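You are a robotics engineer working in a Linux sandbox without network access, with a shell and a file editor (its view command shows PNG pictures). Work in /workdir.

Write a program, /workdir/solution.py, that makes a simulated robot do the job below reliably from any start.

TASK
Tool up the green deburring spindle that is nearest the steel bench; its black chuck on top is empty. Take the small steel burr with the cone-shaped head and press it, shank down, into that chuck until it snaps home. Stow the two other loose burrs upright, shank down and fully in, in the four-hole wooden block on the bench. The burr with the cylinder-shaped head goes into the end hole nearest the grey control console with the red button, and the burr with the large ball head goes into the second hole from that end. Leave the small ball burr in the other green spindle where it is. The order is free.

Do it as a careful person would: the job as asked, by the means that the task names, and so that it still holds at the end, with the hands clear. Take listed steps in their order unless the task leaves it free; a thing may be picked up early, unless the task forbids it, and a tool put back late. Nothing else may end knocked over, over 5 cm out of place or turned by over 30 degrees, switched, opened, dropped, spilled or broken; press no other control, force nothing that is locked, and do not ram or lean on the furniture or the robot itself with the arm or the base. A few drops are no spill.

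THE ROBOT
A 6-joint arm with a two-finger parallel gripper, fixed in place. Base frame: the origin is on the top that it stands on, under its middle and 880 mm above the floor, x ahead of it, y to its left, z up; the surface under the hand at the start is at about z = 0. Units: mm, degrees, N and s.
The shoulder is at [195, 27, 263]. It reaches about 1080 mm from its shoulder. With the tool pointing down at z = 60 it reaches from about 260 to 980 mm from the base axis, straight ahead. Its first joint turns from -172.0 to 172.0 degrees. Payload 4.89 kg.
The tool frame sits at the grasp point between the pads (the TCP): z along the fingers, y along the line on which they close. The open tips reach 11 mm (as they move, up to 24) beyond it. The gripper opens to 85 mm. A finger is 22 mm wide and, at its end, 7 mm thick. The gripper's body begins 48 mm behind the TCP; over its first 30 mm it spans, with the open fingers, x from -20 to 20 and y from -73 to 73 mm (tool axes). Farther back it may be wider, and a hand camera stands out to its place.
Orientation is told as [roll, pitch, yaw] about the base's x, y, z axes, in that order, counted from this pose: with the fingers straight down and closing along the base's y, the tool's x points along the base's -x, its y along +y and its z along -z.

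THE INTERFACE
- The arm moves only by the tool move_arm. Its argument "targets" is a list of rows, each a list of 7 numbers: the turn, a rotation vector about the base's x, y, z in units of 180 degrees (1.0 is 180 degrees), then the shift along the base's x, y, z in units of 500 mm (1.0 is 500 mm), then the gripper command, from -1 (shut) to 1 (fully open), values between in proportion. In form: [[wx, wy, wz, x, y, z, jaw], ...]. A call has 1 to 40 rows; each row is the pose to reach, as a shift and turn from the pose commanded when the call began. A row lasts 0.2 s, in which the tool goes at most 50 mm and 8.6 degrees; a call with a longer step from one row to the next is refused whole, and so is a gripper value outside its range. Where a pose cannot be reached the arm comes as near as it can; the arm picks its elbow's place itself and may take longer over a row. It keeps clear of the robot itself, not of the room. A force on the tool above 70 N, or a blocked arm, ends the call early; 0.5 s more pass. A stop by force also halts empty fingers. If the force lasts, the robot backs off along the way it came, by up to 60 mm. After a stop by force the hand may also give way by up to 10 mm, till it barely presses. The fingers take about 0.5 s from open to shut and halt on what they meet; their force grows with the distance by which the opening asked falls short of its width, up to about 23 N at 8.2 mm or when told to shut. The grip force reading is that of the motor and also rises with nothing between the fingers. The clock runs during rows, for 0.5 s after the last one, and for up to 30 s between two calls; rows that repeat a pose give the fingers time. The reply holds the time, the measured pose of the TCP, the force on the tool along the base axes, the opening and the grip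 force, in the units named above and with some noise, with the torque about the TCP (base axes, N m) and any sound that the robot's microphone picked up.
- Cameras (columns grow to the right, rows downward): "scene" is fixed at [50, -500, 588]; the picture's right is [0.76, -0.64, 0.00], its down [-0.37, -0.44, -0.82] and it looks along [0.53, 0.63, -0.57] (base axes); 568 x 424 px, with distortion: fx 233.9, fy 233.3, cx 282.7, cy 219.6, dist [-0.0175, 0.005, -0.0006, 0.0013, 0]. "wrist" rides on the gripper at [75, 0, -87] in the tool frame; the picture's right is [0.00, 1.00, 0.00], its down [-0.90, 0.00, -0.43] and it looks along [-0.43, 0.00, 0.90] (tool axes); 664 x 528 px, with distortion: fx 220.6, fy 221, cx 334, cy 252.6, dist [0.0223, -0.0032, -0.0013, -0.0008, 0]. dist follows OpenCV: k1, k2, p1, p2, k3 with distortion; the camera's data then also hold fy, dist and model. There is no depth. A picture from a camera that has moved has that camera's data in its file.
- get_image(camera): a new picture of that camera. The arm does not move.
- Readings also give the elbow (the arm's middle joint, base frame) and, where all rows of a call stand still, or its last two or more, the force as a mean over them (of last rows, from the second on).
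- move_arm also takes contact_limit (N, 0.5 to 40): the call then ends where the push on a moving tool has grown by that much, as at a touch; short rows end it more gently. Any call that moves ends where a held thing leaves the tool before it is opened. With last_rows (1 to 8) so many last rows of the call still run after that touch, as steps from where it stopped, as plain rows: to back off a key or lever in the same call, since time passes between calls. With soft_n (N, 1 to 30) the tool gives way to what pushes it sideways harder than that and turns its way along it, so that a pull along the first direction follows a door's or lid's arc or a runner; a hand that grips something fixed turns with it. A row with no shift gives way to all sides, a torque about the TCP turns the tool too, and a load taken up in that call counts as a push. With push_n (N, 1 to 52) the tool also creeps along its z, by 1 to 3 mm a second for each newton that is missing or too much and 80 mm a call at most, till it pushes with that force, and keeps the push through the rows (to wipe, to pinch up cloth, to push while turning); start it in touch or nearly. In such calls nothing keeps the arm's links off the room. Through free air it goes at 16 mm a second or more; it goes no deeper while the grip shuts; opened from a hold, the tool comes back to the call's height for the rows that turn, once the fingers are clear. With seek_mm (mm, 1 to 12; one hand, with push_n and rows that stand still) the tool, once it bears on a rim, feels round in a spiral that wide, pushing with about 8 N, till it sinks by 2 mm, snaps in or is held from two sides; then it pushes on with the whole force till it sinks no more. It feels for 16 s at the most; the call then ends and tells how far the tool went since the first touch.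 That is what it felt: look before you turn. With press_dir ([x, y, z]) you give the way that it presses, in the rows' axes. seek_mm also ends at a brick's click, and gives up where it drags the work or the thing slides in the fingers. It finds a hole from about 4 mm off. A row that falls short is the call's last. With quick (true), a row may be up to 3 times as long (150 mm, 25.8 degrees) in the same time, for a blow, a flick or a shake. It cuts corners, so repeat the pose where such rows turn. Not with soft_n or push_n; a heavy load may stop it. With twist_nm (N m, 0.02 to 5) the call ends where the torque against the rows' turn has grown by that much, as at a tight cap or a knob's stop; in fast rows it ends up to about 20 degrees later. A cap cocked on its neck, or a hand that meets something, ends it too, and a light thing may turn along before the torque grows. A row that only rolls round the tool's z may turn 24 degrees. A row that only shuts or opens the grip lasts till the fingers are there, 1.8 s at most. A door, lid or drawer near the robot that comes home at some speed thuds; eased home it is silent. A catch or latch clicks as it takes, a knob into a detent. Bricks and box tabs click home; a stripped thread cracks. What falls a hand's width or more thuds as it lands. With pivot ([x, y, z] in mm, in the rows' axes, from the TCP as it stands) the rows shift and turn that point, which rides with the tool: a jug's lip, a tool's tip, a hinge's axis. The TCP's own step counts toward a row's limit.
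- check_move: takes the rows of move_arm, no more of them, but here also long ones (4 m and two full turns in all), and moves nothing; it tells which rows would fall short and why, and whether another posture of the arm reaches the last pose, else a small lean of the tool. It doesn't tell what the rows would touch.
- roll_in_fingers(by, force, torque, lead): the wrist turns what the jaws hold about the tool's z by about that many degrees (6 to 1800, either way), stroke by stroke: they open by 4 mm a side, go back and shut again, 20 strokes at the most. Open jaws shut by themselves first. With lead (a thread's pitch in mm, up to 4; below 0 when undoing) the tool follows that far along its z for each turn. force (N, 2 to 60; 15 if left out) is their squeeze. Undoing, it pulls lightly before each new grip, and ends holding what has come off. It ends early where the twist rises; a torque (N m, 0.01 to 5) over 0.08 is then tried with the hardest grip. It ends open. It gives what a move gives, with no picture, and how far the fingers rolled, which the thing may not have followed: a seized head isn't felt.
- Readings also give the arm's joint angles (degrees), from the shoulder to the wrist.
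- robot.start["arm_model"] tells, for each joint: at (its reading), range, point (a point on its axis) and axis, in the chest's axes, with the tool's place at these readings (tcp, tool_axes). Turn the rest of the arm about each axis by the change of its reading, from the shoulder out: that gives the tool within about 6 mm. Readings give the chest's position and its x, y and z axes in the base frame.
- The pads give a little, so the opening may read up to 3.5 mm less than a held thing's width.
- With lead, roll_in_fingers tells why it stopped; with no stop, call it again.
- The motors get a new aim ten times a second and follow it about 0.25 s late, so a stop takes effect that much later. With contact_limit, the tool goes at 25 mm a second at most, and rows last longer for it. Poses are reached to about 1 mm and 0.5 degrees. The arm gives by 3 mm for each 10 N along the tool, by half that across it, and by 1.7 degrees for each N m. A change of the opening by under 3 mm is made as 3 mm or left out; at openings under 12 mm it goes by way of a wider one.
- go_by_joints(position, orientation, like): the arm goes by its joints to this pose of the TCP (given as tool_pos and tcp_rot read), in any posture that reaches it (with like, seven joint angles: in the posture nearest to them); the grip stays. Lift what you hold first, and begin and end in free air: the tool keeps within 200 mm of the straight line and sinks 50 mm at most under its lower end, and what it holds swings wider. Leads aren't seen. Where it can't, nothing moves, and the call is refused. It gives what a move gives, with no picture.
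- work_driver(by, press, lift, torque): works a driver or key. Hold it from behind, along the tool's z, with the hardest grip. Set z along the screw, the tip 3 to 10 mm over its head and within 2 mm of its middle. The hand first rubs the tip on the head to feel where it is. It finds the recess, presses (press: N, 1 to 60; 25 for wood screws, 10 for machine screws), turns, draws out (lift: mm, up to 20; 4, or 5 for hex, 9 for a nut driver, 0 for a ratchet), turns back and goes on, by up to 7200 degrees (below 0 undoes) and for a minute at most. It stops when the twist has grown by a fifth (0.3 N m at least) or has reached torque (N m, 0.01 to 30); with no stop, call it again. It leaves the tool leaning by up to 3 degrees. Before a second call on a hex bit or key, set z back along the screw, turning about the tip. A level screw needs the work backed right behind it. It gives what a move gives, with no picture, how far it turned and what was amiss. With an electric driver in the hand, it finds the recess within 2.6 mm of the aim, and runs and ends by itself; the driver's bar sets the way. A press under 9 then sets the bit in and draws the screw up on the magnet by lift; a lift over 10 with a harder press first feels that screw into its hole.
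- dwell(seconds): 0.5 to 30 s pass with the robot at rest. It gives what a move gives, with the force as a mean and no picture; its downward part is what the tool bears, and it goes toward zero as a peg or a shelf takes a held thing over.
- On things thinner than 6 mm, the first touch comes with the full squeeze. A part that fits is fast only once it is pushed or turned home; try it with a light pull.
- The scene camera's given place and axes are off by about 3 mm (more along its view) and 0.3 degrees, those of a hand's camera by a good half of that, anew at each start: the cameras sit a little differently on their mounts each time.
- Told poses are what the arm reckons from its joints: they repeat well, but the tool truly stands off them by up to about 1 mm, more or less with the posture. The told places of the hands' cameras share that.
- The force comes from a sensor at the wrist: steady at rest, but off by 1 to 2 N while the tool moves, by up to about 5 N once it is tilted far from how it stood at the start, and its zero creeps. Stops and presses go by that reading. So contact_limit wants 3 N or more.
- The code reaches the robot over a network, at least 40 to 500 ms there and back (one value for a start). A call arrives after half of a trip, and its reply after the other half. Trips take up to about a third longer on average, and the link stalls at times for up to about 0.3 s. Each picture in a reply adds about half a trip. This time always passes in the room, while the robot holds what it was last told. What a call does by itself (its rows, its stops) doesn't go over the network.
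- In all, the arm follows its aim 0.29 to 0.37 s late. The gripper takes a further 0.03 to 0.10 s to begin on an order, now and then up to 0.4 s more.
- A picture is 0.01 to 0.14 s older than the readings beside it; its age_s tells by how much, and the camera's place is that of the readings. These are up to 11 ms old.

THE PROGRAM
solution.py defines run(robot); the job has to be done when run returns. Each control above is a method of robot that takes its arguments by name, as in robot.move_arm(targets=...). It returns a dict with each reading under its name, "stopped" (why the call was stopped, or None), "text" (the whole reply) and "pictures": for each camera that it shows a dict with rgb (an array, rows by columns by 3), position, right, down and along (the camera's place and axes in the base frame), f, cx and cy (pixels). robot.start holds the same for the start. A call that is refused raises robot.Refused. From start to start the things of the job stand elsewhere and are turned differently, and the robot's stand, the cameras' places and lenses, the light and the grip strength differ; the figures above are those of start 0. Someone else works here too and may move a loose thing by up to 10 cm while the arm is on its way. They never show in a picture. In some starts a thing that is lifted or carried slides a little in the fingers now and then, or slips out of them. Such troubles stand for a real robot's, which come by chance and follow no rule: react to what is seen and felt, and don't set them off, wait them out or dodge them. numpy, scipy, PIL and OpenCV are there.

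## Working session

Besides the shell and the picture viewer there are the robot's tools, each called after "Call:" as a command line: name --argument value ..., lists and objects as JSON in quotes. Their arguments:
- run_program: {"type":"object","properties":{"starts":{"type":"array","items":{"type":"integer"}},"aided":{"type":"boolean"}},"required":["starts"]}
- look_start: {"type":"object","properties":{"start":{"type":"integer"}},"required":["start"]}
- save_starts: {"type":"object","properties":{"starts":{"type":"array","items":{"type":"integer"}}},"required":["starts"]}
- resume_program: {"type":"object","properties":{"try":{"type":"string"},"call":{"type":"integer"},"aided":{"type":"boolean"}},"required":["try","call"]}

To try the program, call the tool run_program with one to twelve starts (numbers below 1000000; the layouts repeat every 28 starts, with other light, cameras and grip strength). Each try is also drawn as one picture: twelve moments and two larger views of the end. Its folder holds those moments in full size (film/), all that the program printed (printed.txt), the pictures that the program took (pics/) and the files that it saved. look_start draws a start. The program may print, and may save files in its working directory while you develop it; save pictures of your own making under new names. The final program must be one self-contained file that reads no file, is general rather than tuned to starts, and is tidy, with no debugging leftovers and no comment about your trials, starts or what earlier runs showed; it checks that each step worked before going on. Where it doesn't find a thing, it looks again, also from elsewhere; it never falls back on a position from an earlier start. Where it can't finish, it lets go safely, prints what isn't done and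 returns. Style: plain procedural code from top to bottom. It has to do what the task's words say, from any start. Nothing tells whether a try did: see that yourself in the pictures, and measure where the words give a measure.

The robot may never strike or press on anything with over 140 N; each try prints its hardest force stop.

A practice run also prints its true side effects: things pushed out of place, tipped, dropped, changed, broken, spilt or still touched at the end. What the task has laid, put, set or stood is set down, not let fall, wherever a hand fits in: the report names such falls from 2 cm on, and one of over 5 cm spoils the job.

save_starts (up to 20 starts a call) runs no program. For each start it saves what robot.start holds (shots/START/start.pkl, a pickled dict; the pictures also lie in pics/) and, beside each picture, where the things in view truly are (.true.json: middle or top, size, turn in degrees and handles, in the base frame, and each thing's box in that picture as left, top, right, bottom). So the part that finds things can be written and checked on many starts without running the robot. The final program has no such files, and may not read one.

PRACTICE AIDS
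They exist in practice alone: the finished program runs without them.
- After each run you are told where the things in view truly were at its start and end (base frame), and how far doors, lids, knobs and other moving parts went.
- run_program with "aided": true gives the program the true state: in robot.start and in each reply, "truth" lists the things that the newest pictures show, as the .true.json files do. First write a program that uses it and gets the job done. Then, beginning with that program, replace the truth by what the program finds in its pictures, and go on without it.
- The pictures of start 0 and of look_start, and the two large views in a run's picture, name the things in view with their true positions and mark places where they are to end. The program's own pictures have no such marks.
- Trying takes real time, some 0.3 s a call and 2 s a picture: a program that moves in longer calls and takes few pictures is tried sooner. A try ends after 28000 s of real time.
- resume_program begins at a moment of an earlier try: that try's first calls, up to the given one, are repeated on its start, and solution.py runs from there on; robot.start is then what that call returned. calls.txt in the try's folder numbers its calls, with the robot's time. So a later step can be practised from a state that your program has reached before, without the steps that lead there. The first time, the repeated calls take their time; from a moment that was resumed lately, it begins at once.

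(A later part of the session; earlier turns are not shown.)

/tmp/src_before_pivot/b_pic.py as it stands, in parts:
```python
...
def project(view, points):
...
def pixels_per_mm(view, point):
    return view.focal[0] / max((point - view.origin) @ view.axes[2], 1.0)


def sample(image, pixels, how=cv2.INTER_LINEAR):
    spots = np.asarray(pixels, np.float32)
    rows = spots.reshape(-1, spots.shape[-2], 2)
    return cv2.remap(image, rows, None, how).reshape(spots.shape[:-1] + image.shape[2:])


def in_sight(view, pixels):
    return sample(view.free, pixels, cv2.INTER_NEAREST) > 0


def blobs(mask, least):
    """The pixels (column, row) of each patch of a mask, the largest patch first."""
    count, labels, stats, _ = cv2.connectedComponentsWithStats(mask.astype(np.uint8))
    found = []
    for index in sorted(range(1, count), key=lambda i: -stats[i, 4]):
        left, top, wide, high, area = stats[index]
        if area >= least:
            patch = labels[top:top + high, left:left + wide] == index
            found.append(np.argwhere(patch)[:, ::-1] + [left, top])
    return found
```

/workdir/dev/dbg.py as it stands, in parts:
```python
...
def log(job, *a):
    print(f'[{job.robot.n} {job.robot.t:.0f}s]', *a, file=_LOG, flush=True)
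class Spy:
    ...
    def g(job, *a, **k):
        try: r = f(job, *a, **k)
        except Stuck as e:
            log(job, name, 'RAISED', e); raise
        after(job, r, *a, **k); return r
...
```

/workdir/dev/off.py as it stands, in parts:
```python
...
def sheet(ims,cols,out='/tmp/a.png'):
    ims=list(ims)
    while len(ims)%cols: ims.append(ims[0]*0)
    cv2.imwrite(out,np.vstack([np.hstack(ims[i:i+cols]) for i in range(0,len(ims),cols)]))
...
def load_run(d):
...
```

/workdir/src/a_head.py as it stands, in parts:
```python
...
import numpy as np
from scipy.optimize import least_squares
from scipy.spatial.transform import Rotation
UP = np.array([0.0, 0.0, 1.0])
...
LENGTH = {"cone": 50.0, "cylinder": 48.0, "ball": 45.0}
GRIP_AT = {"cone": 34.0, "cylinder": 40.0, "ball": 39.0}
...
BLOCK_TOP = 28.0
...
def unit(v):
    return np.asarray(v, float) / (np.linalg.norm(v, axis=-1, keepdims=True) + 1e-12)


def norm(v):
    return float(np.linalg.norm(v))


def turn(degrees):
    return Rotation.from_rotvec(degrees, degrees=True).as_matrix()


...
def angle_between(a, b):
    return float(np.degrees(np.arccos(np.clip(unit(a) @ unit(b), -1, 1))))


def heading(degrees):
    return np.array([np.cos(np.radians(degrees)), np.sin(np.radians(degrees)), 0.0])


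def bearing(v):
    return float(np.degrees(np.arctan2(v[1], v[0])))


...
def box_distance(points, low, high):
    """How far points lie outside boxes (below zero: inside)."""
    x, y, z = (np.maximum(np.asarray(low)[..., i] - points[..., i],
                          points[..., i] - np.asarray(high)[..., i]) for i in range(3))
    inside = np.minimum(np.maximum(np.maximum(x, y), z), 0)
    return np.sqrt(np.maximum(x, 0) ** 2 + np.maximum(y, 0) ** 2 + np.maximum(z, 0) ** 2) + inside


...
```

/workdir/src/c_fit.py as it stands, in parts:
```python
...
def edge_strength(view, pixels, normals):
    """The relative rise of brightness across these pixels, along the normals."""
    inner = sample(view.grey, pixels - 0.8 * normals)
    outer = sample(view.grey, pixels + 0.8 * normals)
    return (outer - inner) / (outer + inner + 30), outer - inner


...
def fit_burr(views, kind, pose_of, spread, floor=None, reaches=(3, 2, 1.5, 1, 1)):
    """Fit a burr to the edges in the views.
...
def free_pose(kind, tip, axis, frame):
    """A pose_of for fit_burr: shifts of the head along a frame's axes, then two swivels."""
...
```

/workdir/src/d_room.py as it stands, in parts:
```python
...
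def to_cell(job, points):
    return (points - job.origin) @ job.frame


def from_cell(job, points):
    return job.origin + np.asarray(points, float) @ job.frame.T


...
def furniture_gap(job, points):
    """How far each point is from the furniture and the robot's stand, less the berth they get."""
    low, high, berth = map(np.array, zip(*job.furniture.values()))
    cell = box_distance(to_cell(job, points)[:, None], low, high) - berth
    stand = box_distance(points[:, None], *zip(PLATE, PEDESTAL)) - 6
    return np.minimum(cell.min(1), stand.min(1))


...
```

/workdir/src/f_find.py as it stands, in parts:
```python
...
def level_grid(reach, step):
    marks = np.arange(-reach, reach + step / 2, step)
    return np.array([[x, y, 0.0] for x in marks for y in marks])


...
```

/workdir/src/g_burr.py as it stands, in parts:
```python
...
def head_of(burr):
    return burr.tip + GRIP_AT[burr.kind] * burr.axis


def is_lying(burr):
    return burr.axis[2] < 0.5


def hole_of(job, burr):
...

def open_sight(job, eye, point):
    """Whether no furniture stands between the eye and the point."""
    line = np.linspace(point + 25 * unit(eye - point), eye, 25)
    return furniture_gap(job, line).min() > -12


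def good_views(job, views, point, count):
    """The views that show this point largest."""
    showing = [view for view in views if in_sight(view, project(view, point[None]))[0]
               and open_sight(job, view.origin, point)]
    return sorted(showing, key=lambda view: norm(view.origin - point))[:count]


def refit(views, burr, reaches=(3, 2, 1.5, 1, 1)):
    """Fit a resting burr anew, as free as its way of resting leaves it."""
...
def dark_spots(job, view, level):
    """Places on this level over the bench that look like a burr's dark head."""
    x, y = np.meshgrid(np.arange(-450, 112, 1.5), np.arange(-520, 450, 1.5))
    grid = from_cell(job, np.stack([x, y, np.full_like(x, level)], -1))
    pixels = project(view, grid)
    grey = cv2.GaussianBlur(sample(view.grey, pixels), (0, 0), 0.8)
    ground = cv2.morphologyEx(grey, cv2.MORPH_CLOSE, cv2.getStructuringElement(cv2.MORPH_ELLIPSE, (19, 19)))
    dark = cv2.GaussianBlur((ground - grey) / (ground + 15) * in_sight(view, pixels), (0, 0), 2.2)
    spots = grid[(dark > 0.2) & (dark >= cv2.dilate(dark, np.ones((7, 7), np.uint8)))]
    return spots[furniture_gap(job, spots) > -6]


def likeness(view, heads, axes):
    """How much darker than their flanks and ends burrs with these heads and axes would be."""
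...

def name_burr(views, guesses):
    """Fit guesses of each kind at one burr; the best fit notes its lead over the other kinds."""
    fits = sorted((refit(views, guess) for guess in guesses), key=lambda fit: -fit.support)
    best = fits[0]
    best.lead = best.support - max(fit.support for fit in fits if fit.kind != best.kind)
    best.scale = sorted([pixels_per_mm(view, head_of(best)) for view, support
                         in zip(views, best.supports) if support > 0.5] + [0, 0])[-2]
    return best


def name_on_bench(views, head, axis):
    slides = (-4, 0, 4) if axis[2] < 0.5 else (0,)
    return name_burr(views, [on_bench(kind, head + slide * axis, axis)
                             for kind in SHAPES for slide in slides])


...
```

View /tmp/a.png

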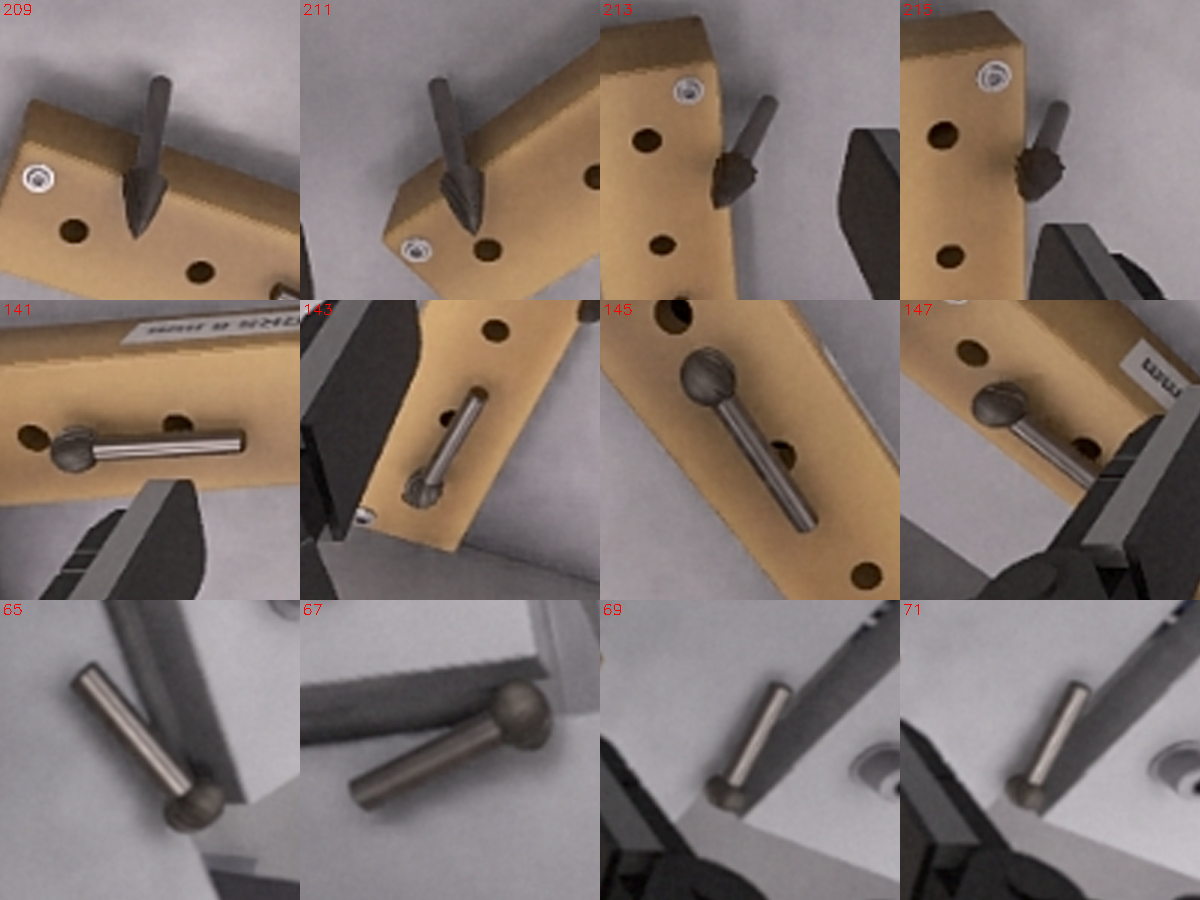

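```bash
cd /workdir && python3 - <<'EOF'
p='/workdir/src/g_burr.py'; s=open(p).read()
s=s.replace("""def is_lying(burr):
    return burr.axis[2] < 0.5
""","""def is_lying(burr):
    \"\"\"Whether the burr lies or leans rather than stands.\"\"\"
    return angle_between(burr.axis, UP) > 12
""")
old=s[s.index("def open_sight("):s.index("def good_views")]
new='''def open_sight(job, eye, point):
    """Whether neither the block nor other furniture stands between the eye and the point."""
    near = to_cell(job, point + np.arange(3, 60, 3)[:, None] * unit(eye - point))
    line = np.linspace(point + 25 * unit(eye - point), eye, 25)
    return (box_distance(near, *job.furniture["block"][:2]).min() > -1
            and furniture_gap(job, line).min() > -12)


'''
s=s.replace(old,new)
new='''def shade(view):
    """How much darker than its surroundings each pixel is, with thin glints wiped out."""
    if not hasattr(view, "shade"):
        dull = cv2.morphologyEx(view.grey, cv2.MORPH_OPEN, disc(5))
        ground = cv2.morphologyEx(dull, cv2.MORPH_CLOSE, disc(25))
        view.shade = np.tanh(3 * (ground - dull) / (ground + 15))
    return view.shade


def darkness(views, points):
    """How far the views agree that something dark and slender is at each point."""
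    pixels = [project(view, points) for view in views]
    seen = np.array([in_sight(view, spots) for view, spots in zip(views, pixels)])
    dark = np.log([sample(shade(view), spots) + 0.05 for view, spots in zip(views, pixels)])
    return np.exp((dark * seen).sum(0) / seen.sum(0).clip(1)) * (seen.sum(0) > 1)


def rod_guesses(job, views, point):
    """Guesses (middle, axis) at dark rods of a burr's length near a point, however they rest."""
    corner = point * [1, 1, 0] - [120, 120, 10]
    grid = corner + 2.0 * np.moveaxis(np.indices((121, 121, 42)), 0, -1)
    dark = darkness(views, grid) * (grid[..., 2] > 1)
    dark *= box_distance(to_cell(job, grid), *job.furniture["block"][:2]) > 0
    smooth = ndimage.gaussian_filter(dark, 0.9)
    seeds = grid[(smooth > 0.25) & (smooth >= ndimage.maximum_filter(smooth, 5))]
    seeds = seeds[furniture_gap(job, seeds) > -25]
    rise = np.linspace(0, 1, 900)
    axes = np.c_[np.sqrt(1 - rise ** 2)[:, None] * [heading(137.5 * i)[:2] for i in range(900)], rise]
    steps = np.arange(-52, 53, 2.0)
    rods = []
    for seed in seeds:
        line = (seed - corner + steps[:, None] * axes[:, None]) / 2
        along = ndimage.map_coordinates(dark, np.moveaxis(line, 2, 0), order=1)
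        # A rod is dark for its length and no longer.
        merit = ndimage.convolve1d(along, [-1.5] * 3 + [0] * 2 + [1] * 21 + [0] * 2 + [-1.5] * 3) / 21
        way, step = np.unravel_index(merit[:, 15:-15].argmax(), merit[:, 15:-15].shape)
        rods.append((merit[way, step + 15], seed + steps[step + 15] * axes[way], axes[way]))
    distinct = []
    for merit, middle, axis in sorted(rods, key=lambda rod: -rod[0]):
        if merit > 0.25 and all(norm(middle - other) > 12 for other, _ in distinct):
            distinct.append((middle, axis))
            print('      rod', round(merit,2), to_cell(job,middle).round(), axis@job.frame) if DEBUG else 0
    return distinct
DEBUG=0

def name_rod(views, middle, axis):
    fits = [fit_burr(views, kind, free_pose(kind, middle + (slide - LENGTH[kind] / 2) * way, way,
                                            np.linalg.svd(way[None])[2].T), (2, 2, 2, 5, 5))
            for kind in SHAPES for way in (axis, -axis) for slide in (-3, 3)]
    return best_fit(views, fits)


def best_fit(views, fits):
    """The best among fits of each kind at one burr; it notes its lead over the other kinds."""
    best = max(fits, key=lambda fit: fit.support)
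    best.lead = best.support - max(fit.support for fit in fits if fit.kind != best.kind)
    best.scale = sorted([pixels_per_mm(view, head_of(best)) for view, support
                         in zip(views, best.supports) if support > 0.5] + [0, 0])[-2]
    return best


def name_burr(views, guesses):
    return best_fit(views, [refit(views, guess) for guess in guesses])


'''
old=s[s.index("def name_burr("):s.index("def name_on_bench")]
s=s.replace(old,new)
s=s.replace("cv2.getStructuringElement(cv2.MORPH_ELLIPSE, (19, 19))","disc(19)")
open(p,'w').write(s)
p='/workdir/src/b_pic.py'; s=open(p).read()
s=s.replace("def blobs(","def disc(size):\n    return cv2.getStructuringElement(cv2.MORPH_ELLIPSE, (size, size))\n\n\ndef blobs(")
open(p,'w').write(s)
p='/workdir/src/a_head.py'; s=open(p).read()
s=s.replace("from scipy.optimize","from scipy import ndimage\nfrom scipy.optimize")
open(p,'w').write(s)
EOF
cat > dev/rset.py <<'EOF'
exec(open('/workdir/dev/off.py').read())
import re,time
NAME = dict(cone='cone burr', cylinder='cylinder burr', ball='large ball burr')
def cases(d):
    """groups of three look_at views after each search start"""
    job,V=load_run(d); L=open(d+'/log.txt').read().split('\n'); out=[]
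    starts=[int(re.match(r'\[(\d+)',l).group(1)) for l in L if re.search(r'sight \[\]',l)]
    done=set()
    for n in starts:
        vs=[v for v in V if v.meta['n']>n][:3]
        if len(vs)<3 or vs[0].meta['n'] in done or vs[2].meta['n']-n>9: continue
        done|={v.meta['n'] for v in vs}
        A=sum(np.eye(3)-np.outer(v.axes[2],v.axes[2]) for v in vs)
        eyes=np.array([v.origin for v in vs]); dirs=np.array([unit(-v.rot[:,0]) for v in vs])
        A=sum(np.eye(3)-np.outer(w,w) for w in dirs); p=np.linalg.solve(A,sum((np.eye(3)-np.outer(w,w))@e for w,e in zip(dirs,eyes)))
        out.append((d,n,job,vs,p*[1,1,0],{k:vs[-1].meta['truth'].get(v) for k,v in NAME.items()}))
    return out
if __name__=='__main__':
  DEBUG=int(os.environ.get('D',0))
  for d in sys.argv[1:]:
    for d,n,job,vs,p,T in cases('/workdir/runs/'+d):
        t0=time.time(); R=rod_guesses(job,vs,p); t1=time.time(); s=''; hit=set()
        for m,a in R[:6]:
            f=name_rod(vs,m,a); c=f.tip+LENGTH[f.kind]/2*f.axis
            near=[k for k,t in T.items() if t and norm(c-t['centre'])<10]
            if near: hit.add(near[0]); s+=f" {near[0][:3]}>{f.kind[:3]} {f.support:.2f}/{f.lead:.2f} e{norm(c-T[near[0]]['centre']):.1f} t{angle_between(f.axis,UP)-T[near[0]]['tilt']:.0f};"
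            elif f.support>.4: s+=f" FALSE {to_cell(job,c).round()} {f.support:.2f};"
            else: s+=' .'
        miss=[(k[:3],to_cell(job,np.array(t['centre'])).round().tolist()) for k,t in T.items() if t and k not in hit and abs(t['centre']-p)[:2].max()<100]
        print(d[-9:],n,f'{t1-t0:.1f}s {time.time()-t1:.1f}s',s,'MISS' if miss else '',miss or '',flush=True)
EOF
python3 dev/rset.py 039_start2 039_start5
```

```text
39_start2 62 0.5s 1.3s  con>con 0.83/0.30 e0.5 t0; cyl>cyl 0.42/0.01 e2.7 t2; . . . .  
39_start2 102 0.5s 1.3s  con>con 0.88/0.32 e0.7 t0; cyl>cyl 0.78/0.11 e0.8 t2; . . . .  
39_start2 148 0.5s 1.3s  con>con 0.93/0.34 e0.2 t0; . FALSE [105. 152.   2.] 0.49; bal>con 0.32/0.01 e7.4 t-12; . cyl>bal 0.56/0.03 e4.7 t-1;  
39_start2 170 0.6s 1.3s  . bal>bal 0.38/0.01 e5.9 t-5; cyl>cyl 0.81/0.16 e0.7 t1; . . . MISS [('con', [63.0, 52.0, 5.0])]
39_start2 193 0.5s 1.3s  con>con 0.89/0.28 e0.4 t0; cyl>cyl 0.73/0.14 e1.0 t1; FALSE [61. 75. 32.] 0.41; . . .  
39_start2 218 0.5s 1.3s  . . cyl>bal 0.40/0.02 e3.6 t3; . con>con 0.88/0.19 e0.8 t1; . MISS [('bal', [97.0, 58.0, 5.0])]
39_start2 258 0.8s 1.3s  . bal>cyl 0.33/0.02 e7.1 t-7; FALSE [105. 107.   4.] 0.45; con>con 0.89/0.19 e0.9 t0; cyl>bal 0.51/0.02 e1.7 t4; .  
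39_start2 280 0.7s 1.4s  . FALSE [104. 115.  -0.] 0.41; cyl>cyl 0.55/0.00 e3.1 t18; bal>con 0.49/0.12 e10.0 t3; . . MISS [('con', [37.0, 18.0, 5.0])]
39_start2 293 0.6s 1.3s  . bal>bal 0.43/0.05 e5.9 t-7; . . cyl>bal 0.40/0.01 e3.8 t23; . MISS [('con', [37.0, 18.0, 5.0])]
39_start2 300 0.6s 1.3s  . FALSE [-234. -113.   10.] 0.45; . FALSE [-110. -242.   11.] 0.46; . .  
39_start2 332 0.7s 1.2s  FALSE [105.  75.   8.] 0.50; bal>cyl 0.38/0.05 e8.4 t-22; . cyl>bal 0.43/0.01 e3.7 t12; . . MISS [('con', [37.0, 18.0, 5.0])]
39_start5 68 0.5s 1.3s  cyl>cyl 0.47/0.01 e1.9 t10; FALSE [105. 141.   3.] 0.41; . . con>con 0.82/0.27 e0.4 t0; . MISS [('bal', [-25.0, 77.0, 23.0])]
39_start5 88 0.8s 1.4s  bal>bal 0.89/0.33 e0.8 t0; FALSE [104.  95.   1.] 0.53; . cyl>cyl 0.48/0.05 e2.1 t-1; FALSE [36. 44. 44.] 0.43; . MISS [('con', [36.0, 42.0, 25.0])]
39_start5 110 0.5s 1.3s  cyl>cyl 0.53/0.02 e2.0 t7; . con>bal 0.31/0.00 e4.6 t140; FALSE [-25. -25.  17.] 0.40; . . MISS [('bal', [4.0, 0.0, 51.0])]
39_start5 138 0.6s 1.3s  FALSE [100. 114.   9.] 0.44; . con>con 0.90/0.21 e1.2 t-0; . cyl>cyl 0.87/0.16 e0.2 t1; . MISS [('bal', [3.0, -24.0, 33.0])]
39_start5 185 0.7s 1.3s  FALSE [105. 117.   4.] 0.41; FALSE [105. 141.   5.] 0.55; . con>con 0.70/0.30 e1.4 t-0; . cyl>cyl 0.69/0.04 e2.5 t0; MISS [('bal', [3.0, -24.0, 33.0])]
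39_start5 206 0.5s 1.4s  . cyl>cyl 0.78/0.06 e0.6 t1; . . . con>con 0.79/0.50 e1.3 t-0; MISS [('bal', [3.0, -24.0, 33.0])]
39_start5 251 0.6s 1.4s  . . . con>con 0.70/0.20 e1.1 t-0; cyl>cyl 0.86/0.13 e0.9 t1; bal>bal 0.60/0.12 e3.8 t9;  
39_start5 274 0.5s 1.4s  FALSE [102. 136.  11.] 0.47; . con>con 0.84/0.20 e1.1 t-0; . cyl>cyl 0.80/0.14 e0.6 t1; . MISS [('bal', [3.0, -24.0, 33.0])]
39_start5 281 0.8s 1.2s  . . FALSE [-109. -247.    8.] 0.50; . FALSE [-245. -112.   12.] 0.42; .  
```

```bash
cd /workdir && python3 - <<'EOF'
p='/workdir/src/g_burr.py'; s=open(p).read()
old=s[s.index("def shade("):s.index("def best_fit(")]
new='''def shank_map(view):
    """How much each pixel looks like the middle of a shank, with an edge on either side."""
    if not hasattr(view, "shanks"):
        pixels = np.moveaxis(np.indices(view.grey.shape, np.float32)[::-1], 0, -1)
        flat = (pixels - view.centre) / view.focal
        drop = -(flat @ view.axes[:2, 2] + view.axes[2, 2]).clip(max=-0.05)
        view.shanks = np.zeros_like(view.grey)
        for degrees in np.arange(0, 180, 7.5):
            normal = heading(degrees)[:2]
            half = 3 * view.focal[0] * drop / (view.origin[2] - 15) * np.hypot(1, flat @ normal)
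            sides = [edge_strength(view, pixels + half[..., None] * way, way)[0] for way in (normal, -normal)]
            line = np.zeros((17, 17), np.uint8)
            cv2.line(line, *(tuple(np.round(8 + end * heading(degrees + 90)[:2]).astype(int).tolist())
                             for end in (-8, 8)), 255, 1, cv2.LINE_AA)
            both = cv2.filter2D(np.tanh(np.minimum(*sides) / 0.08), -1, line / line.sum())
            view.shanks = np.maximum(view.shanks, both)
        view.shanks = cv2.GaussianBlur(cv2.dilate(view.shanks, disc(3)), (0, 0), 0.7)
    return view.shanks


def agreement(views, points):
    """How far the views agree that a shank passes through each point."""
    pixels = [project(view, points) for view in views]
    seen = np.array([in_sight(view, spots) for view, spots in zip(views, pixels)])
    merits = np.log([sample(shank_map(view), spots) + 0.05 for view, spots in zip(views, pixels)])
    return np.exp((merits * seen).sum(0) / seen.sum(0).clip(1)) * (seen.sum(0) > 1)


def rod_guesses(job, views, point):
    """Guesses (middle, axis) at shanks near a point, however they rest."""
    corner = point * [1, 1, 0] - [120, 120, 0]
    grid = corner + 1.5 * np.moveaxis(np.indices((161, 161, 42)), 0, -1)
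    agreed = agreement(views, grid) * (grid[..., 2] > 1)
    agreed *= box_distance(to_cell(job, grid), *job.furniture["block"][:2]) > 0
    smooth = ndimage.gaussian_filter(agreed, 0.8)
    seeds = np.argwhere((smooth > 0.25) & (smooth >= ndimage.maximum_filter(smooth, 5)))
    rise = np.linspace(0, 1, 1200)
    axes = np.c_[np.sqrt(1 - rise ** 2)[:, None] * [heading(137.5 * i)[:2] for i in range(1200)], rise]
    steps = np.arange(-27, 28)
    rods = []
    for seed in seeds[np.argsort(-smooth[tuple(seeds.T)])[:60]]:
        along = ndimage.map_coordinates(agreed, np.moveaxis(seed + steps[:, None] * axes[:, None], 2, 0), order=1)
        # A shank goes on for its length and no longer.
        merit = ndimage.convolve1d(along, [-1.5] * 4 + [0] * 4 + [1] * 19 + [0] * 4 + [-1.5] * 4)[:, 17:-17] / 19
        way, step = np.unravel_index(merit.argmax(), merit.shape)
        rods.append((merit[way, step], corner + 1.5 * (seed + (step - 10) * axes[way]), axes[way]))
    distinct = []
    for merit, middle, axis in sorted(rods, key=lambda rod: -rod[0]):
        if merit > 0.25 and all(norm(middle - other) > 10 for other, _ in distinct):
            distinct.append((middle, axis))
            print('      rod', round(merit,2), to_cell(job,middle).round(), axis@job.frame) if DEBUG else 0
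    return distinct
DEBUG=0

def name_rod(views, middle, axis):
    fits = [fit_burr(views, kind, free_pose(kind, middle + (slide - 16) * way, way,
                                            np.linalg.svd(way[None])[2].T), (2, 1, 1, 4, 4),
                     reaches=(2, 1.5, 1, 1))
            for kind in SHAPES for way in (axis, -axis) for slide in (-4, 0, 4)]
    return best_fit(views, fits)


'''
s=s.replace(old,new)
open(p,'w').write(s)
EOF
python3 dev/rset.py 039_start2 039_start5
```

```text
39_start2 62 3.3s 1.5s  cyl>con 0.38/0.00 e3.6 t14; cyl>bal 0.59/0.02 e3.8 t8; cyl>bal 0.24/0.03 e7.8 t9; cyl>con 0.31/0.12 e7.7 t57; con>bal 0.49/0.00 e6.9 t20; .  
39_start2 102 3.2s 1.5s  cyl>bal 0.56/0.01 e2.5 t8; con>con 0.88/0.29 e0.7 t0; cyl>cyl 0.43/0.03 e3.9 t15; con>bal 0.30/0.02 e3.0 t175; . .  
39_start2 148 3.1s 1.5s  . con>con 0.93/0.25 e0.2 t0; bal>bal 0.35/0.00 e8.2 t-13; FALSE [98. 50. 12.] 0.41; FALSE [105. 110.   3.] 0.41; FALSE [104. 166.   2.] 0.47; MISS [('cyl', [11.0, 136.0, 4.0])]
39_start2 170 3.3s 1.5s  cyl>cyl 0.81/0.17 e0.8 t1; . con>con 0.65/0.08 e2.9 t7; bal>con 0.24/0.01 e6.5 t-14; . con>con 0.39/0.01 e6.7 t14;  
39_start2 193 3.1s 1.4s  con>bal 0.47/0.01 e4.2 t11; con>bal 0.46/0.04 e3.5 t13; . . . . MISS [('cyl', [-15.0, 59.0, 32.0])]
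39_start2 218 3.4s 1.5s  con>con 0.62/0.06 e1.9 t5; cyl>bal 0.30/0.01 e4.4 t-6; . cyl>cyl 0.70/0.10 e1.1 t2; . con>con 0.46/0.01 e2.7 t14; MISS [('bal', [97.0, 58.0, 5.0])]
39_start2 258 3.3s 1.5s  cyl>cyl 0.80/0.14 e1.1 t1; con>bal 0.55/0.05 e6.1 t5; con>cyl 0.44/0.00 e1.5 t17; bal>bal 0.58/0.09 e3.9 t10; . .  
39_start2 280 3.3s 1.5s  . cyl>cyl 0.72/0.17 e1.8 t3; FALSE [47. 32.  4.] 0.50; cyl>cyl 0.29/0.02 e8.5 t-10; . FALSE [104. 111.  -0.] 0.42; MISS [('con', [37.0, 18.0, 5.0]), ('bal', [97.0, 58.0, 5.0])]
39_start2 293 3.2s 1.5s  cyl>bal 0.38/0.02 e7.0 t-0; . . con>con 0.47/0.00 e4.4 t8; . bal>bal 0.55/0.11 e4.5 t11;  
39_start2 300 3.2s 1.3s  FALSE [-109. -248.    9.] 0.42; . . . . .  
39_start2 332 3.1s 1.3s  . bal>cyl 0.45/0.00 e8.4 t-2; . FALSE [94. 64. 13.] 0.45; cyl>bal 0.37/0.02 e7.4 t-6; con>bal 0.39/0.03 e5.4 t10;  
39_start5 68 3.0s 1.4s  cyl>cyl 0.32/0.02 e7.4 t60; FALSE [105. 141.  -1.] 0.49; con>con 0.27/0.03 e5.6 t11; . . . MISS [('bal', [-25.0, 77.0, 23.0])]
39_start5 88 3.2s 1.5s  bal>bal 0.89/0.27 e0.8 t0; cyl>cyl 0.86/0.17 e1.2 t-1; FALSE [103. 107.   2.] 0.51; con>con 0.31/0.02 e2.3 t8; . FALSE [104.  75.   1.] 0.48;  
39_start5 110 3.1s 1.4s  con>con 0.75/0.05 e0.5 t0; cyl>con 0.63/0.00 e3.0 t10; cyl>bal 0.47/0.03 e3.2 t13; . . . MISS [('bal', [4.0, 0.0, 51.0])]
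39_start5 138 3.3s 1.5s  cyl>cyl 0.87/0.15 e0.3 t1; bal>bal 0.33/0.02 e5.1 t13; con>con 0.48/0.12 e4.0 t2; . . .  
39_start5 185 3.2s 1.5s  cyl>cyl 0.86/0.17 e0.6 t0; FALSE [104. 158.   6.] 0.51; FALSE [105. 113.   4.] 0.41; FALSE [105. 107.   5.] 0.41; . . MISS [('con', [27.0, 44.0, 24.0]), ('bal', [3.0, -24.0, 33.0])]
39_start5 206 3.5s 1.8s  cyl>cyl 0.79/0.05 e0.7 t1; FALSE [105. 148.  -1.] 0.49; . FALSE [104. 123.   3.] 0.44; FALSE [105. 107.  -1.] 0.47; bal>bal 0.48/0.04 e3.0 t-4; MISS [('con', [27.0, 44.0, 24.0])]
39_start5 251 3.7s 1.8s  cyl>cyl 0.68/0.01 e1.0 t5; FALSE [104.  88.   1.] 0.46; cyl>con 0.39/0.00 e1.9 t10; bal>bal 0.54/0.06 e4.4 t10; . . MISS [('con', [27.0, 44.0, 24.0])]
39_start5 274 3.7s 1.7s  . bal>bal 0.42/0.02 e9.6 t-15; . FALSE [34. 62. 29.] 0.54; con>con 0.84/0.32 e1.1 t-0; . MISS [('cyl', [18.0, 64.0, 31.0])]
39_start5 281 3.6s 1.5s  FALSE [-109. -244.   10.] 0.44; . . . FALSE [-21. -52.   8.] 0.49; .  
```

```bash
cd /workdir && cat > dev/t13.py <<'EOF'
__name__='x'
exec(open('/workdir/dev/rset.py').read())
d,n0=sys.argv[1],int(sys.argv[2])
for d,n,job,vs,p,T in cases('/workdir/runs/'+d):
    if n==n0:
        print([round(angle_between(a.origin-p,b.origin-p)) for a in vs for b in vs]); ims=[]; ims2=[]
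        for v in vs:
            c=project(v,from_cell(job,np.array(eval(sys.argv[3]),float))[None])[0]; k=2.6
            M=np.array([[k,0,-(c[0]-75)*k],[0,k,-(c[1]-75)*k]],float)
            ims.append(cv2.warpAffine(v.rgb[:,:,::-1],M,(400,400),flags=cv2.INTER_CUBIC))
            ims2.append(cv2.cvtColor(cv2.warpAffine((shank_map(v)*255).astype(np.uint8),M,(400,400)),cv2.COLOR_GRAY2BGR))
        sheet(ims+ims2,3)
EOF
python3 dev/t13.py 039_start5 138 "(0,0,25)"
```

```text
[0, 32, 32, 32, 0, 57, 32, 57, 0]
```

View /tmp/a.png

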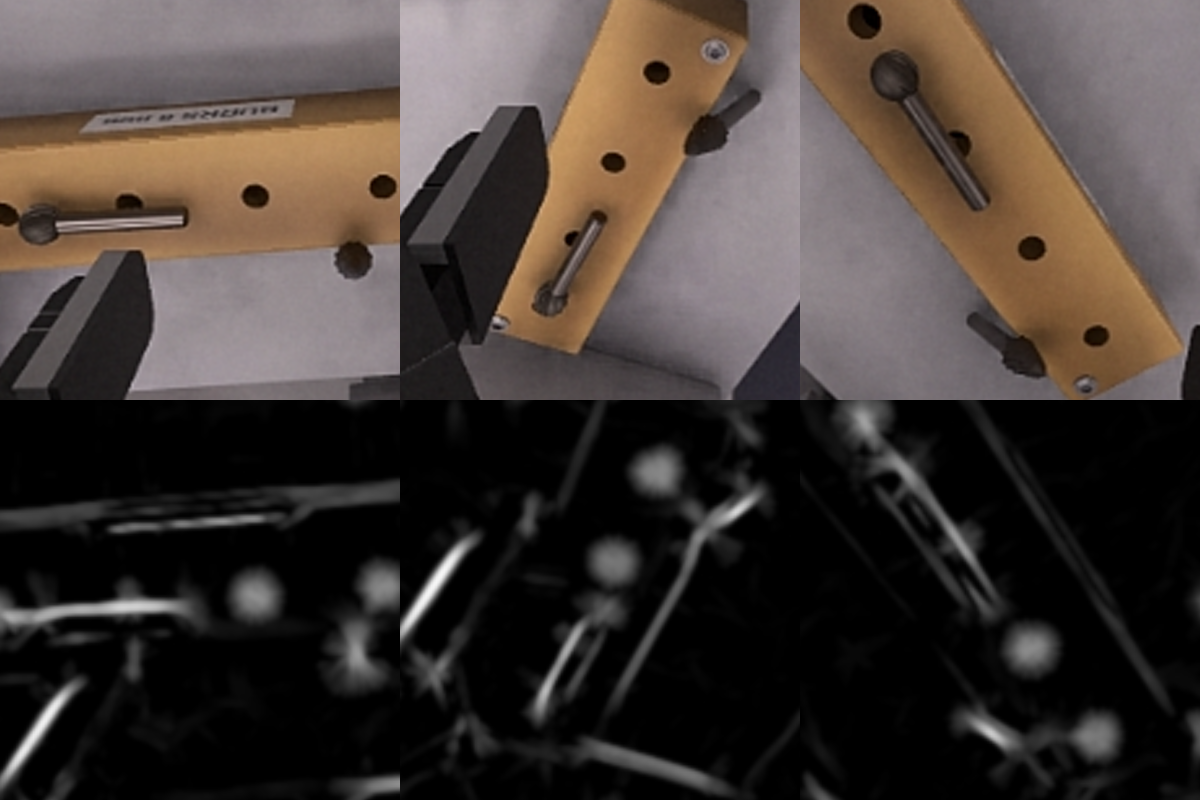

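```bash
cd /workdir && python3 - <<'EOF'
p='/workdir/src/g_burr.py'; s=open(p).read()
s=s.replace('''def shank_map(view):''','''def dulled(view):
    """The view with the thin glints of the shanks wiped out."""
    if not hasattr(view, "dull"):
        view.dull = Record(**vars(view))
        view.dull.grey = cv2.morphologyEx(view.grey, cv2.MORPH_OPEN, disc(KD))
    return view.dull
KD=5

def shank_map(view):''')
open(p,'w').write(s)
p='/workdir/dev/rset.py'; s=open(p).read()
s=s.replace("        t0=time.time(); R=","        vs=[dulled(v) for v in vs]; t0=time.time(); R=")
open(p,'w').write(s)
p='/workdir/dev/t13.py'; s=open(p).read()
s=s.replace("        for v in vs:","        for v in map(dulled,vs):").replace("v.rgb[:,:,::-1]","cv2.cvtColor(v.grey.astype(np.uint8),cv2.COLOR_GRAY2BGR)")
open(p,'w').write(s)
EOF
python3 dev/t13.py 039_start5 138 "(0,0,25)"; python3 dev/rset.py 039_start2 039_start5 | cut -d' ' -f2,5-
```

```text
[0, 32, 32, 32, 0, 57, 32, 57, 0]
62  cyl>con 0.38/0.02 e3.5 t14; cyl>cyl 0.23/0.00 e5.3 t10; cyl>con 0.31/0.11 e7.7 t58; con>con 0.45/0.01 e3.9 t20; . FALSE [10. 52. 48.] 0.41;  
102  cyl>cyl 0.62/0.02 e2.2 t6; con>con 0.82/0.28 e0.8 t0; cyl>bal 0.35/0.02 e4.5 t8; con>con 0.22/0.03 e4.7 t172; . .  
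148  con>con 0.93/0.25 e0.2 t0; . cyl>bal 0.41/0.02 e5.3 t-13; FALSE [105.  67.   4.] 0.41; . FALSE [105. 163.   2.] 0.46; MISS [('bal', [97.0, 58.0, 5.0])]
170  cyl>cyl 0.60/0.06 e2.6 t10; FALSE [63. 68.  4.] 0.54; . con>bal 0.46/0.03 e3.3 t13; bal>bal 0.25/0.01 e6.5 t-17; .  
193  FALSE [62. 76.  5.] 0.50; con>bal 0.48/0.05 e3.2 t12; . . . . MISS [('cyl', [-15.0, 59.0, 32.0])]
218  con>con 0.81/0.28 e0.9 t2; cyl>cyl 0.70/0.12 e0.8 t-0; cyl>bal 0.34/0.05 e4.5 t5; . con>con 0.48/0.02 e2.5 t13; . MISS [('bal', [97.0, 58.0, 5.0])]
258  cyl>cyl 0.79/0.14 e1.2 t1; con>bal 0.59/0.06 e6.1 t5; con>bal 0.54/0.08 e1.9 t13; . bal>bal 0.44/0.07 e6.1 t-19; FALSE [105. 137.   7.] 0.41;  
280  cyl>cyl 0.49/0.03 e3.4 t2; . con>con 0.56/0.04 e2.1 t6; cyl>cyl 0.27/0.01 e8.4 t-10; FALSE [103. 115.  -0.] 0.54; . MISS [('bal', [97.0, 58.0, 5.0])]
293  cyl>bal 0.37/0.01 e5.6 t0; . con>bal 0.50/0.01 e9.9 t6; . . con>bal 0.32/0.03 e3.2 t23; MISS [('bal', [97.0, 58.0, 5.0])]
300  . . . . . .  
332  FALSE [104. 103.   4.] 0.43; . cyl>cyl 0.70/0.31 e1.2 t-2; FALSE [105.  68.   4.] 0.45; con>con 0.41/0.00 e2.8 t5; cyl>bal 0.26/0.01 e6.1 t-13; MISS [('bal', [97.0, 58.0, 5.0])]
68  . FALSE [105. 147.  -1.] 0.48; . . . . MISS [('con', [36.0, 42.0, 25.0]), ('cyl', [-64.0, 4.0, 4.0]), ('bal', [-25.0, 77.0, 23.0])]
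88  bal>bal 0.88/0.27 e0.8 t0; cyl>cyl 0.85/0.17 e1.3 t-1; FALSE [104.  86.   1.] 0.49; . con>con 0.33/0.05 e1.5 t7; .  
110  cyl>cyl 0.68/0.06 e2.5 t7; con>con 0.74/0.05 e0.4 t0; cyl>bal 0.43/0.03 e2.5 t15; . . . MISS [('bal', [4.0, 0.0, 51.0])]
138  cyl>cyl 0.87/0.16 e0.2 t1; con>con 0.89/0.19 e1.2 t-0; bal>bal 0.33/0.01 e5.6 t13; . . .  
185  cyl>cyl 0.87/0.17 e0.6 t0; FALSE [105. 112.   4.] 0.41; FALSE [105. 151.   2.] 0.42; . . . MISS [('con', [27.0, 44.0, 24.0]), ('bal', [3.0, -24.0, 33.0])]
206  cyl>cyl 0.79/0.06 e0.7 t0; FALSE [105. 144.  -1.] 0.47; . FALSE [104. 126.   2.] 0.44; FALSE [104. 122.   3.] 0.46; FALSE [105.  70.  -1.] 0.46; MISS [('con', [27.0, 44.0, 24.0]), ('bal', [3.0, -24.0, 33.0])]
251  cyl>cyl 0.77/0.05 e1.0 t3; FALSE [103. 101.   4.] 0.46; cyl>con 0.35/0.04 e2.4 t9; bal>bal 0.49/0.07 e4.6 t10; . . MISS [('con', [27.0, 44.0, 24.0])]
274  cyl>bal 0.63/0.01 e0.9 t-0; . . . . con>con 0.56/0.23 e1.8 t-2; MISS [('bal', [3.0, -24.0, 33.0])]
281  FALSE [-21. -51.   8.] 0.48; FALSE [-109. -246.    6.] 0.40; . . . .  
```

View /tmp/a.png

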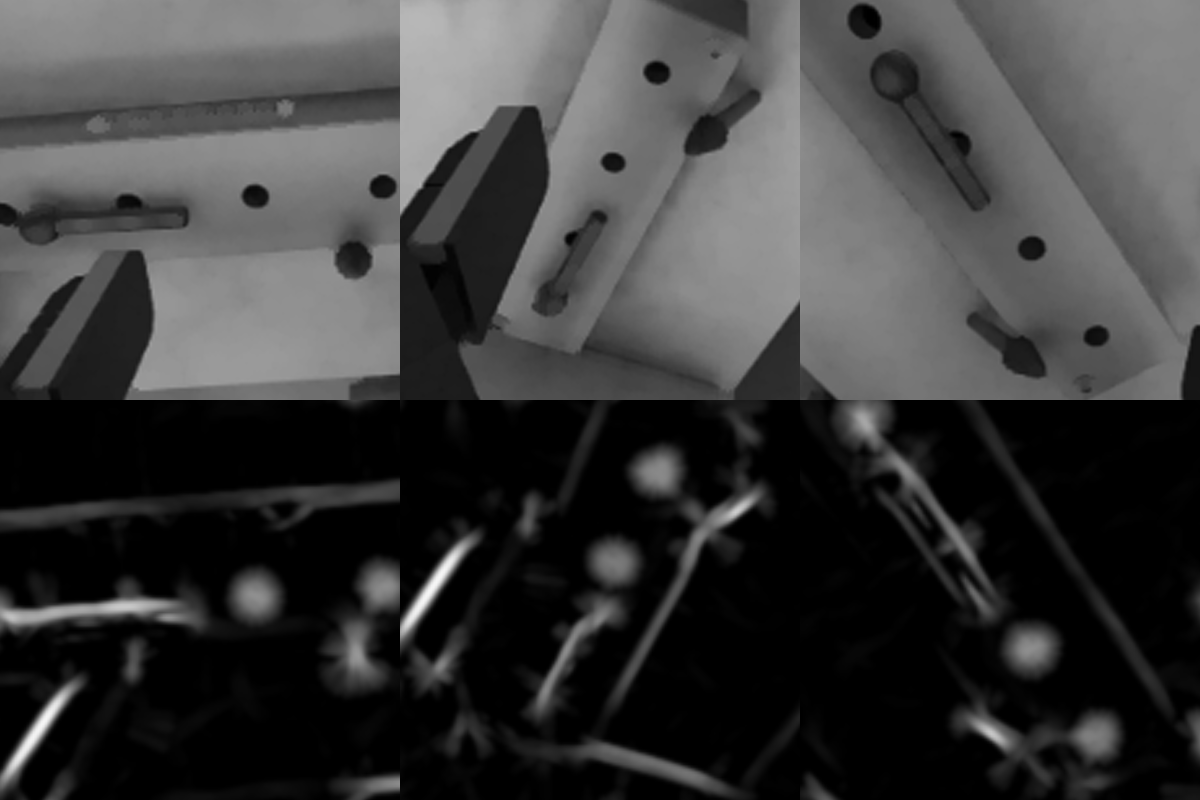

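```bash
cd /workdir && python3 - <<'EOF'
p='/workdir/src/g_burr.py'; s=open(p).read()
old=s[s.index("def dulled("):s.index("def best_fit(")]
new='''def resting_poses(job, point):
    """Heads and axes of burrs that lie or stand near a point, or rest on the block or against it."""
    def spread(heads, rise, step):
        axes = [np.sqrt(1 - rise ** 2) * heading(degrees) + rise * UP for degrees in range(0, 360, step)]
        return np.repeat(heads, len(axes), 0), np.tile(axes, (len(heads), 1))
    spots = point * [1, 1, 0] + level_grid(111, 3.0)
    gaps = box_distance(to_cell(job, spots) * [1, 1, 0] + [0, 0, 14], *job.furniture["block"][:2])
    bench, top, edge = spots[gaps > 2], spots[gaps < 3] + BLOCK_TOP * UP, spots[abs(gaps) < 14]
    poses = [spread(bench + 5.5 * UP, 0.065, 9), spread(bench + 38 * UP, 1, 360), spread(top + 38 * UP, 1, 360)]
    poses += [spread(top + 5.3 * UP, rise, 9) for rise in (0.065, 0.2)]
    poses += [spread(edge + (38 * rise + 2) * UP, rise, 12) for rise in (0.6, 0.7, 0.8, 0.87, 0.93)]
    return map(np.vstack, zip(*poses))


def outline_merit(views, kind, heads, axes, blur):
    """How well the outlines of burrs with these heads and axes lie on edges that are this wide."""
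    along = np.r_[np.linspace(1, 29, 7), np.linspace(34.5, LENGTH[kind] - 3, 4)]
    radii = np.where(along < 32, 3.0, np.interp(along, *SHAPES[kind][1].T))[:, None]
    spine = heads[:, None] + (np.r_[along, 0, LENGTH[kind]] - GRIP_AT[kind])[:, None] * axes[:, None]
    merits = []
    for view in views:
        side = unit(np.cross(axes, view.origin - heads))[:, None]
        rim = np.concatenate([spine[:, :-2] + radii * side, spine[:, :-2] - radii * side, spine[:, -2:]], 1)
        out = np.concatenate([np.repeat(side, 11, 1), np.repeat(-side, 11, 1), -axes[:, None], axes[:, None]], 1)
        inner, outer = (project(view, rim + way * blur * out) for way in (-1, 1))
        dark, light = sample(view.grey, inner), sample(view.grey, outer)
        merit = np.tanh((light - dark) / (light + dark + 30) / 0.1) * in_sight(view, inner)
        merits.append(np.average(merit, 1, [1] * 22 + [3, 3]))
    return np.sort(merits, 0)[-3:].mean(0)


def odd_guesses(job, views, point):
    heads, axes = resting_poses(job, point)
    merit = np.concatenate([np.sort([likeness(view, heads[i:i + 20000], axes[i:i + 20000]) for view in views], 0)[-3:].mean(0)
                            for i in range(0, len(heads), 20000)])
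    guesses = []
    while len(guesses) < NG and merit.max() > 0.15:
        best = merit.argmax()
        guesses.append((heads[best], axes[best]))
        if DEBUG: print('      g', round(float(merit[best]),2), to_cell(job,heads[best]).round(), axes[best]@job.frame)
        merit[np.linalg.norm(heads - 15 * axes - (heads[best] - 15 * axes[best]), axis=1) < 12] = 0
    return guesses
DEBUG=0; NG=10

def name_odd(views, head, axis):
    chance, guesses = np.random.default_rng(0), []
    for kind in SHAPES:
        heads = head + np.array([[0], [-6], [6], [-24], [-30], [-18]]) * axis
        axes = np.array([axis] * 3 + [-axis * [1, 1, -1]] * 3) if axis[2] < .3 else np.array([axis] * 6)
        heads[:, 2] = head[2]
        for spread, blur in ((2.0, 1.5), (1.2, 1.0), (0.6, 0.7)):
            heads = np.repeat(heads, 900 // len(heads), 0) + chance.normal(0, spread, (900, 3)) * [1, 1, 0.3]
            axes = unit(np.repeat(axes, 900 // len(axes), 0) + chance.normal(0, spread / 25, (900, 3)) * [1, 1, 0.3])
            best = np.argsort(-outline_merit(views, kind, heads, axes, blur))[:12]
            heads, axes = heads[best], axes[best]
        guesses.append(Record(kind=kind, tip=heads[0] - GRIP_AT[kind] * axes[0], axis=axes[0], floor=None))
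    return best_fit(views, [fit_burr(views, g.kind, free_pose(g.kind, g.tip, g.axis, turn([0, 0, bearing(g.axis)])), (1, 1, 1, 3, 3), reaches=(1.5, 1, 1)) for g in guesses])


'''
s=s.replace(old,new)
open(p,'w').write(s)
p='/workdir/dev/rset.py'; s=open(p).read()
s=s.replace("vs=[dulled(v) for v in vs]; t0=time.time(); R=rod_guesses(job,vs,p)","""[setattr(v,'grey',cv2.GaussianBlur(v.rgb.astype(np.float32)@np.float32(eval(os.environ.get('W','[.333,.333,.333]'))),(0,0),.5)) for v in vs]; t0=time.time(); R=odd_guesses(job,vs,p)""").replace("R[:6]","R").replace("name_rod","name_odd").replace("elif f.support>.4","elif f.support>.5").replace("if near:","if near and (near[0] not in hit or f.support>.6):").replace("elif f.support","elif not near and f.support")
open(p,'w').write(s)
EOF
python3 dev/rset.py 039_start2 039_start5 | cut -d' ' -f2- > /tmp/o1 & W="[.8,.3,-.1]" python3 dev/rset.py 039_start2 039_start5 | cut -d' ' -f2,5- > /tmp/o2; wait; cat /tmp/o1; echo; cat /tmp/o2
```

```text
Traceback (most recent call last):
  File "/workdir/dev/rset.py", line 22, in <module>
    [setattr(v,'grey',cv2.GaussianBlur(v.rgb.astype(np.float32)@np.float32(eval(os.environ.get('W','[.333,.333,.333]'))),(0,0),.5)) for v in vs]; t0=time.time(); R=odd_guesses(job,vs,p); t1=time.time(); s=''; hit=set()
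                                                                                                                                                                    ~~~~~~~~~~~^^^^^^^^^^
  File "/workdir/src/g_burr.py", line 141, in odd_guesses
    merit = np.concatenate([np.sort([likeness(view, heads[i:i + 20000], axes[i:i + 20000]) for view in views], 0)[-3:].mean(0)
                                     ~~~~~~~~^^^^^^^^^^^^^^^^^^^^^^^^^^^^^^^^^^^^^^^^^^^^^
  File "/workdir/src/g_burr.py", line 76, in likeness
    inside, left, right = sample(view.grey, pixels)
                          ~~~~~~^^^^^^^^^^^^^^^^^^^
  File "/workdir/src/b_pic.py", line 80, in sample
    return cv2.remap(image, rows, None, how).reshape(spots.shape[:-1] + image.shape[2:])
           ~~~~~~~~~^^^^^^^^^^^^^^^^^^^^^^^^
cv2.error: OpenCV(4.12.0) /io/opencv/modules/imgproc/src/imgwarp.cpp:1713: error: (-215:Assertion failed) dst.cols < SHRT_MAX && dst.rows < SHRT_MAX && src.cols < SHRT_MAX && src.rows < SHRT_MAX in function 'remap'

Traceback (most recent call last):
  File "/workdir/dev/rset.py", line 22, in <module>
    [setattr(v,'grey',cv2.GaussianBlur(v.rgb.astype(np.float32)@np.float32(eval(os.environ.get('W','[.333,.333,.333]'))),(0,0),.5)) for v in vs]; t0=time.time(); R=odd_guesses(job,vs,p); t1=time.time(); s=''; hit=set()
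                                                                                                                                                                    ~~~~~~~~~~~^^^^^^^^^^
  File "/workdir/src/g_burr.py", line 141, in odd_guesses
    merit = np.concatenate([np.sort([likeness(view, heads[i:i + 20000], axes[i:i + 20000]) for view in views], 0)[-3:].mean(0)
                                     ~~~~~~~~^^^^^^^^^^^^^^^^^^^^^^^^^^^^^^^^^^^^^^^^^^^^^
  File "/workdir/src/g_burr.py", line 76, in likeness
    inside, left, right = sample(view.grey, pixels)
                          ~~~~~~^^^^^^^^^^^^^^^^^^^
  File "/workdir/src/b_pic.py", line 80, in sample
    return cv2.remap(image, rows, None, how).reshape(spots.shape[:-1] + image.shape[2:])
           ~~~~~~~~~^^^^^^^^^^^^^^^^^^^^^^^^
cv2.error: OpenCV(4.12.0) /io/opencv/modules/imgproc/src/imgwarp.cpp:1713: error: (-215:Assertion failed) dst.cols < SHRT_MAX && dst.rows < SHRT_MAX && src.cols < SHRT_MAX && src.rows < SHRT_MAX in function 'remap'
```

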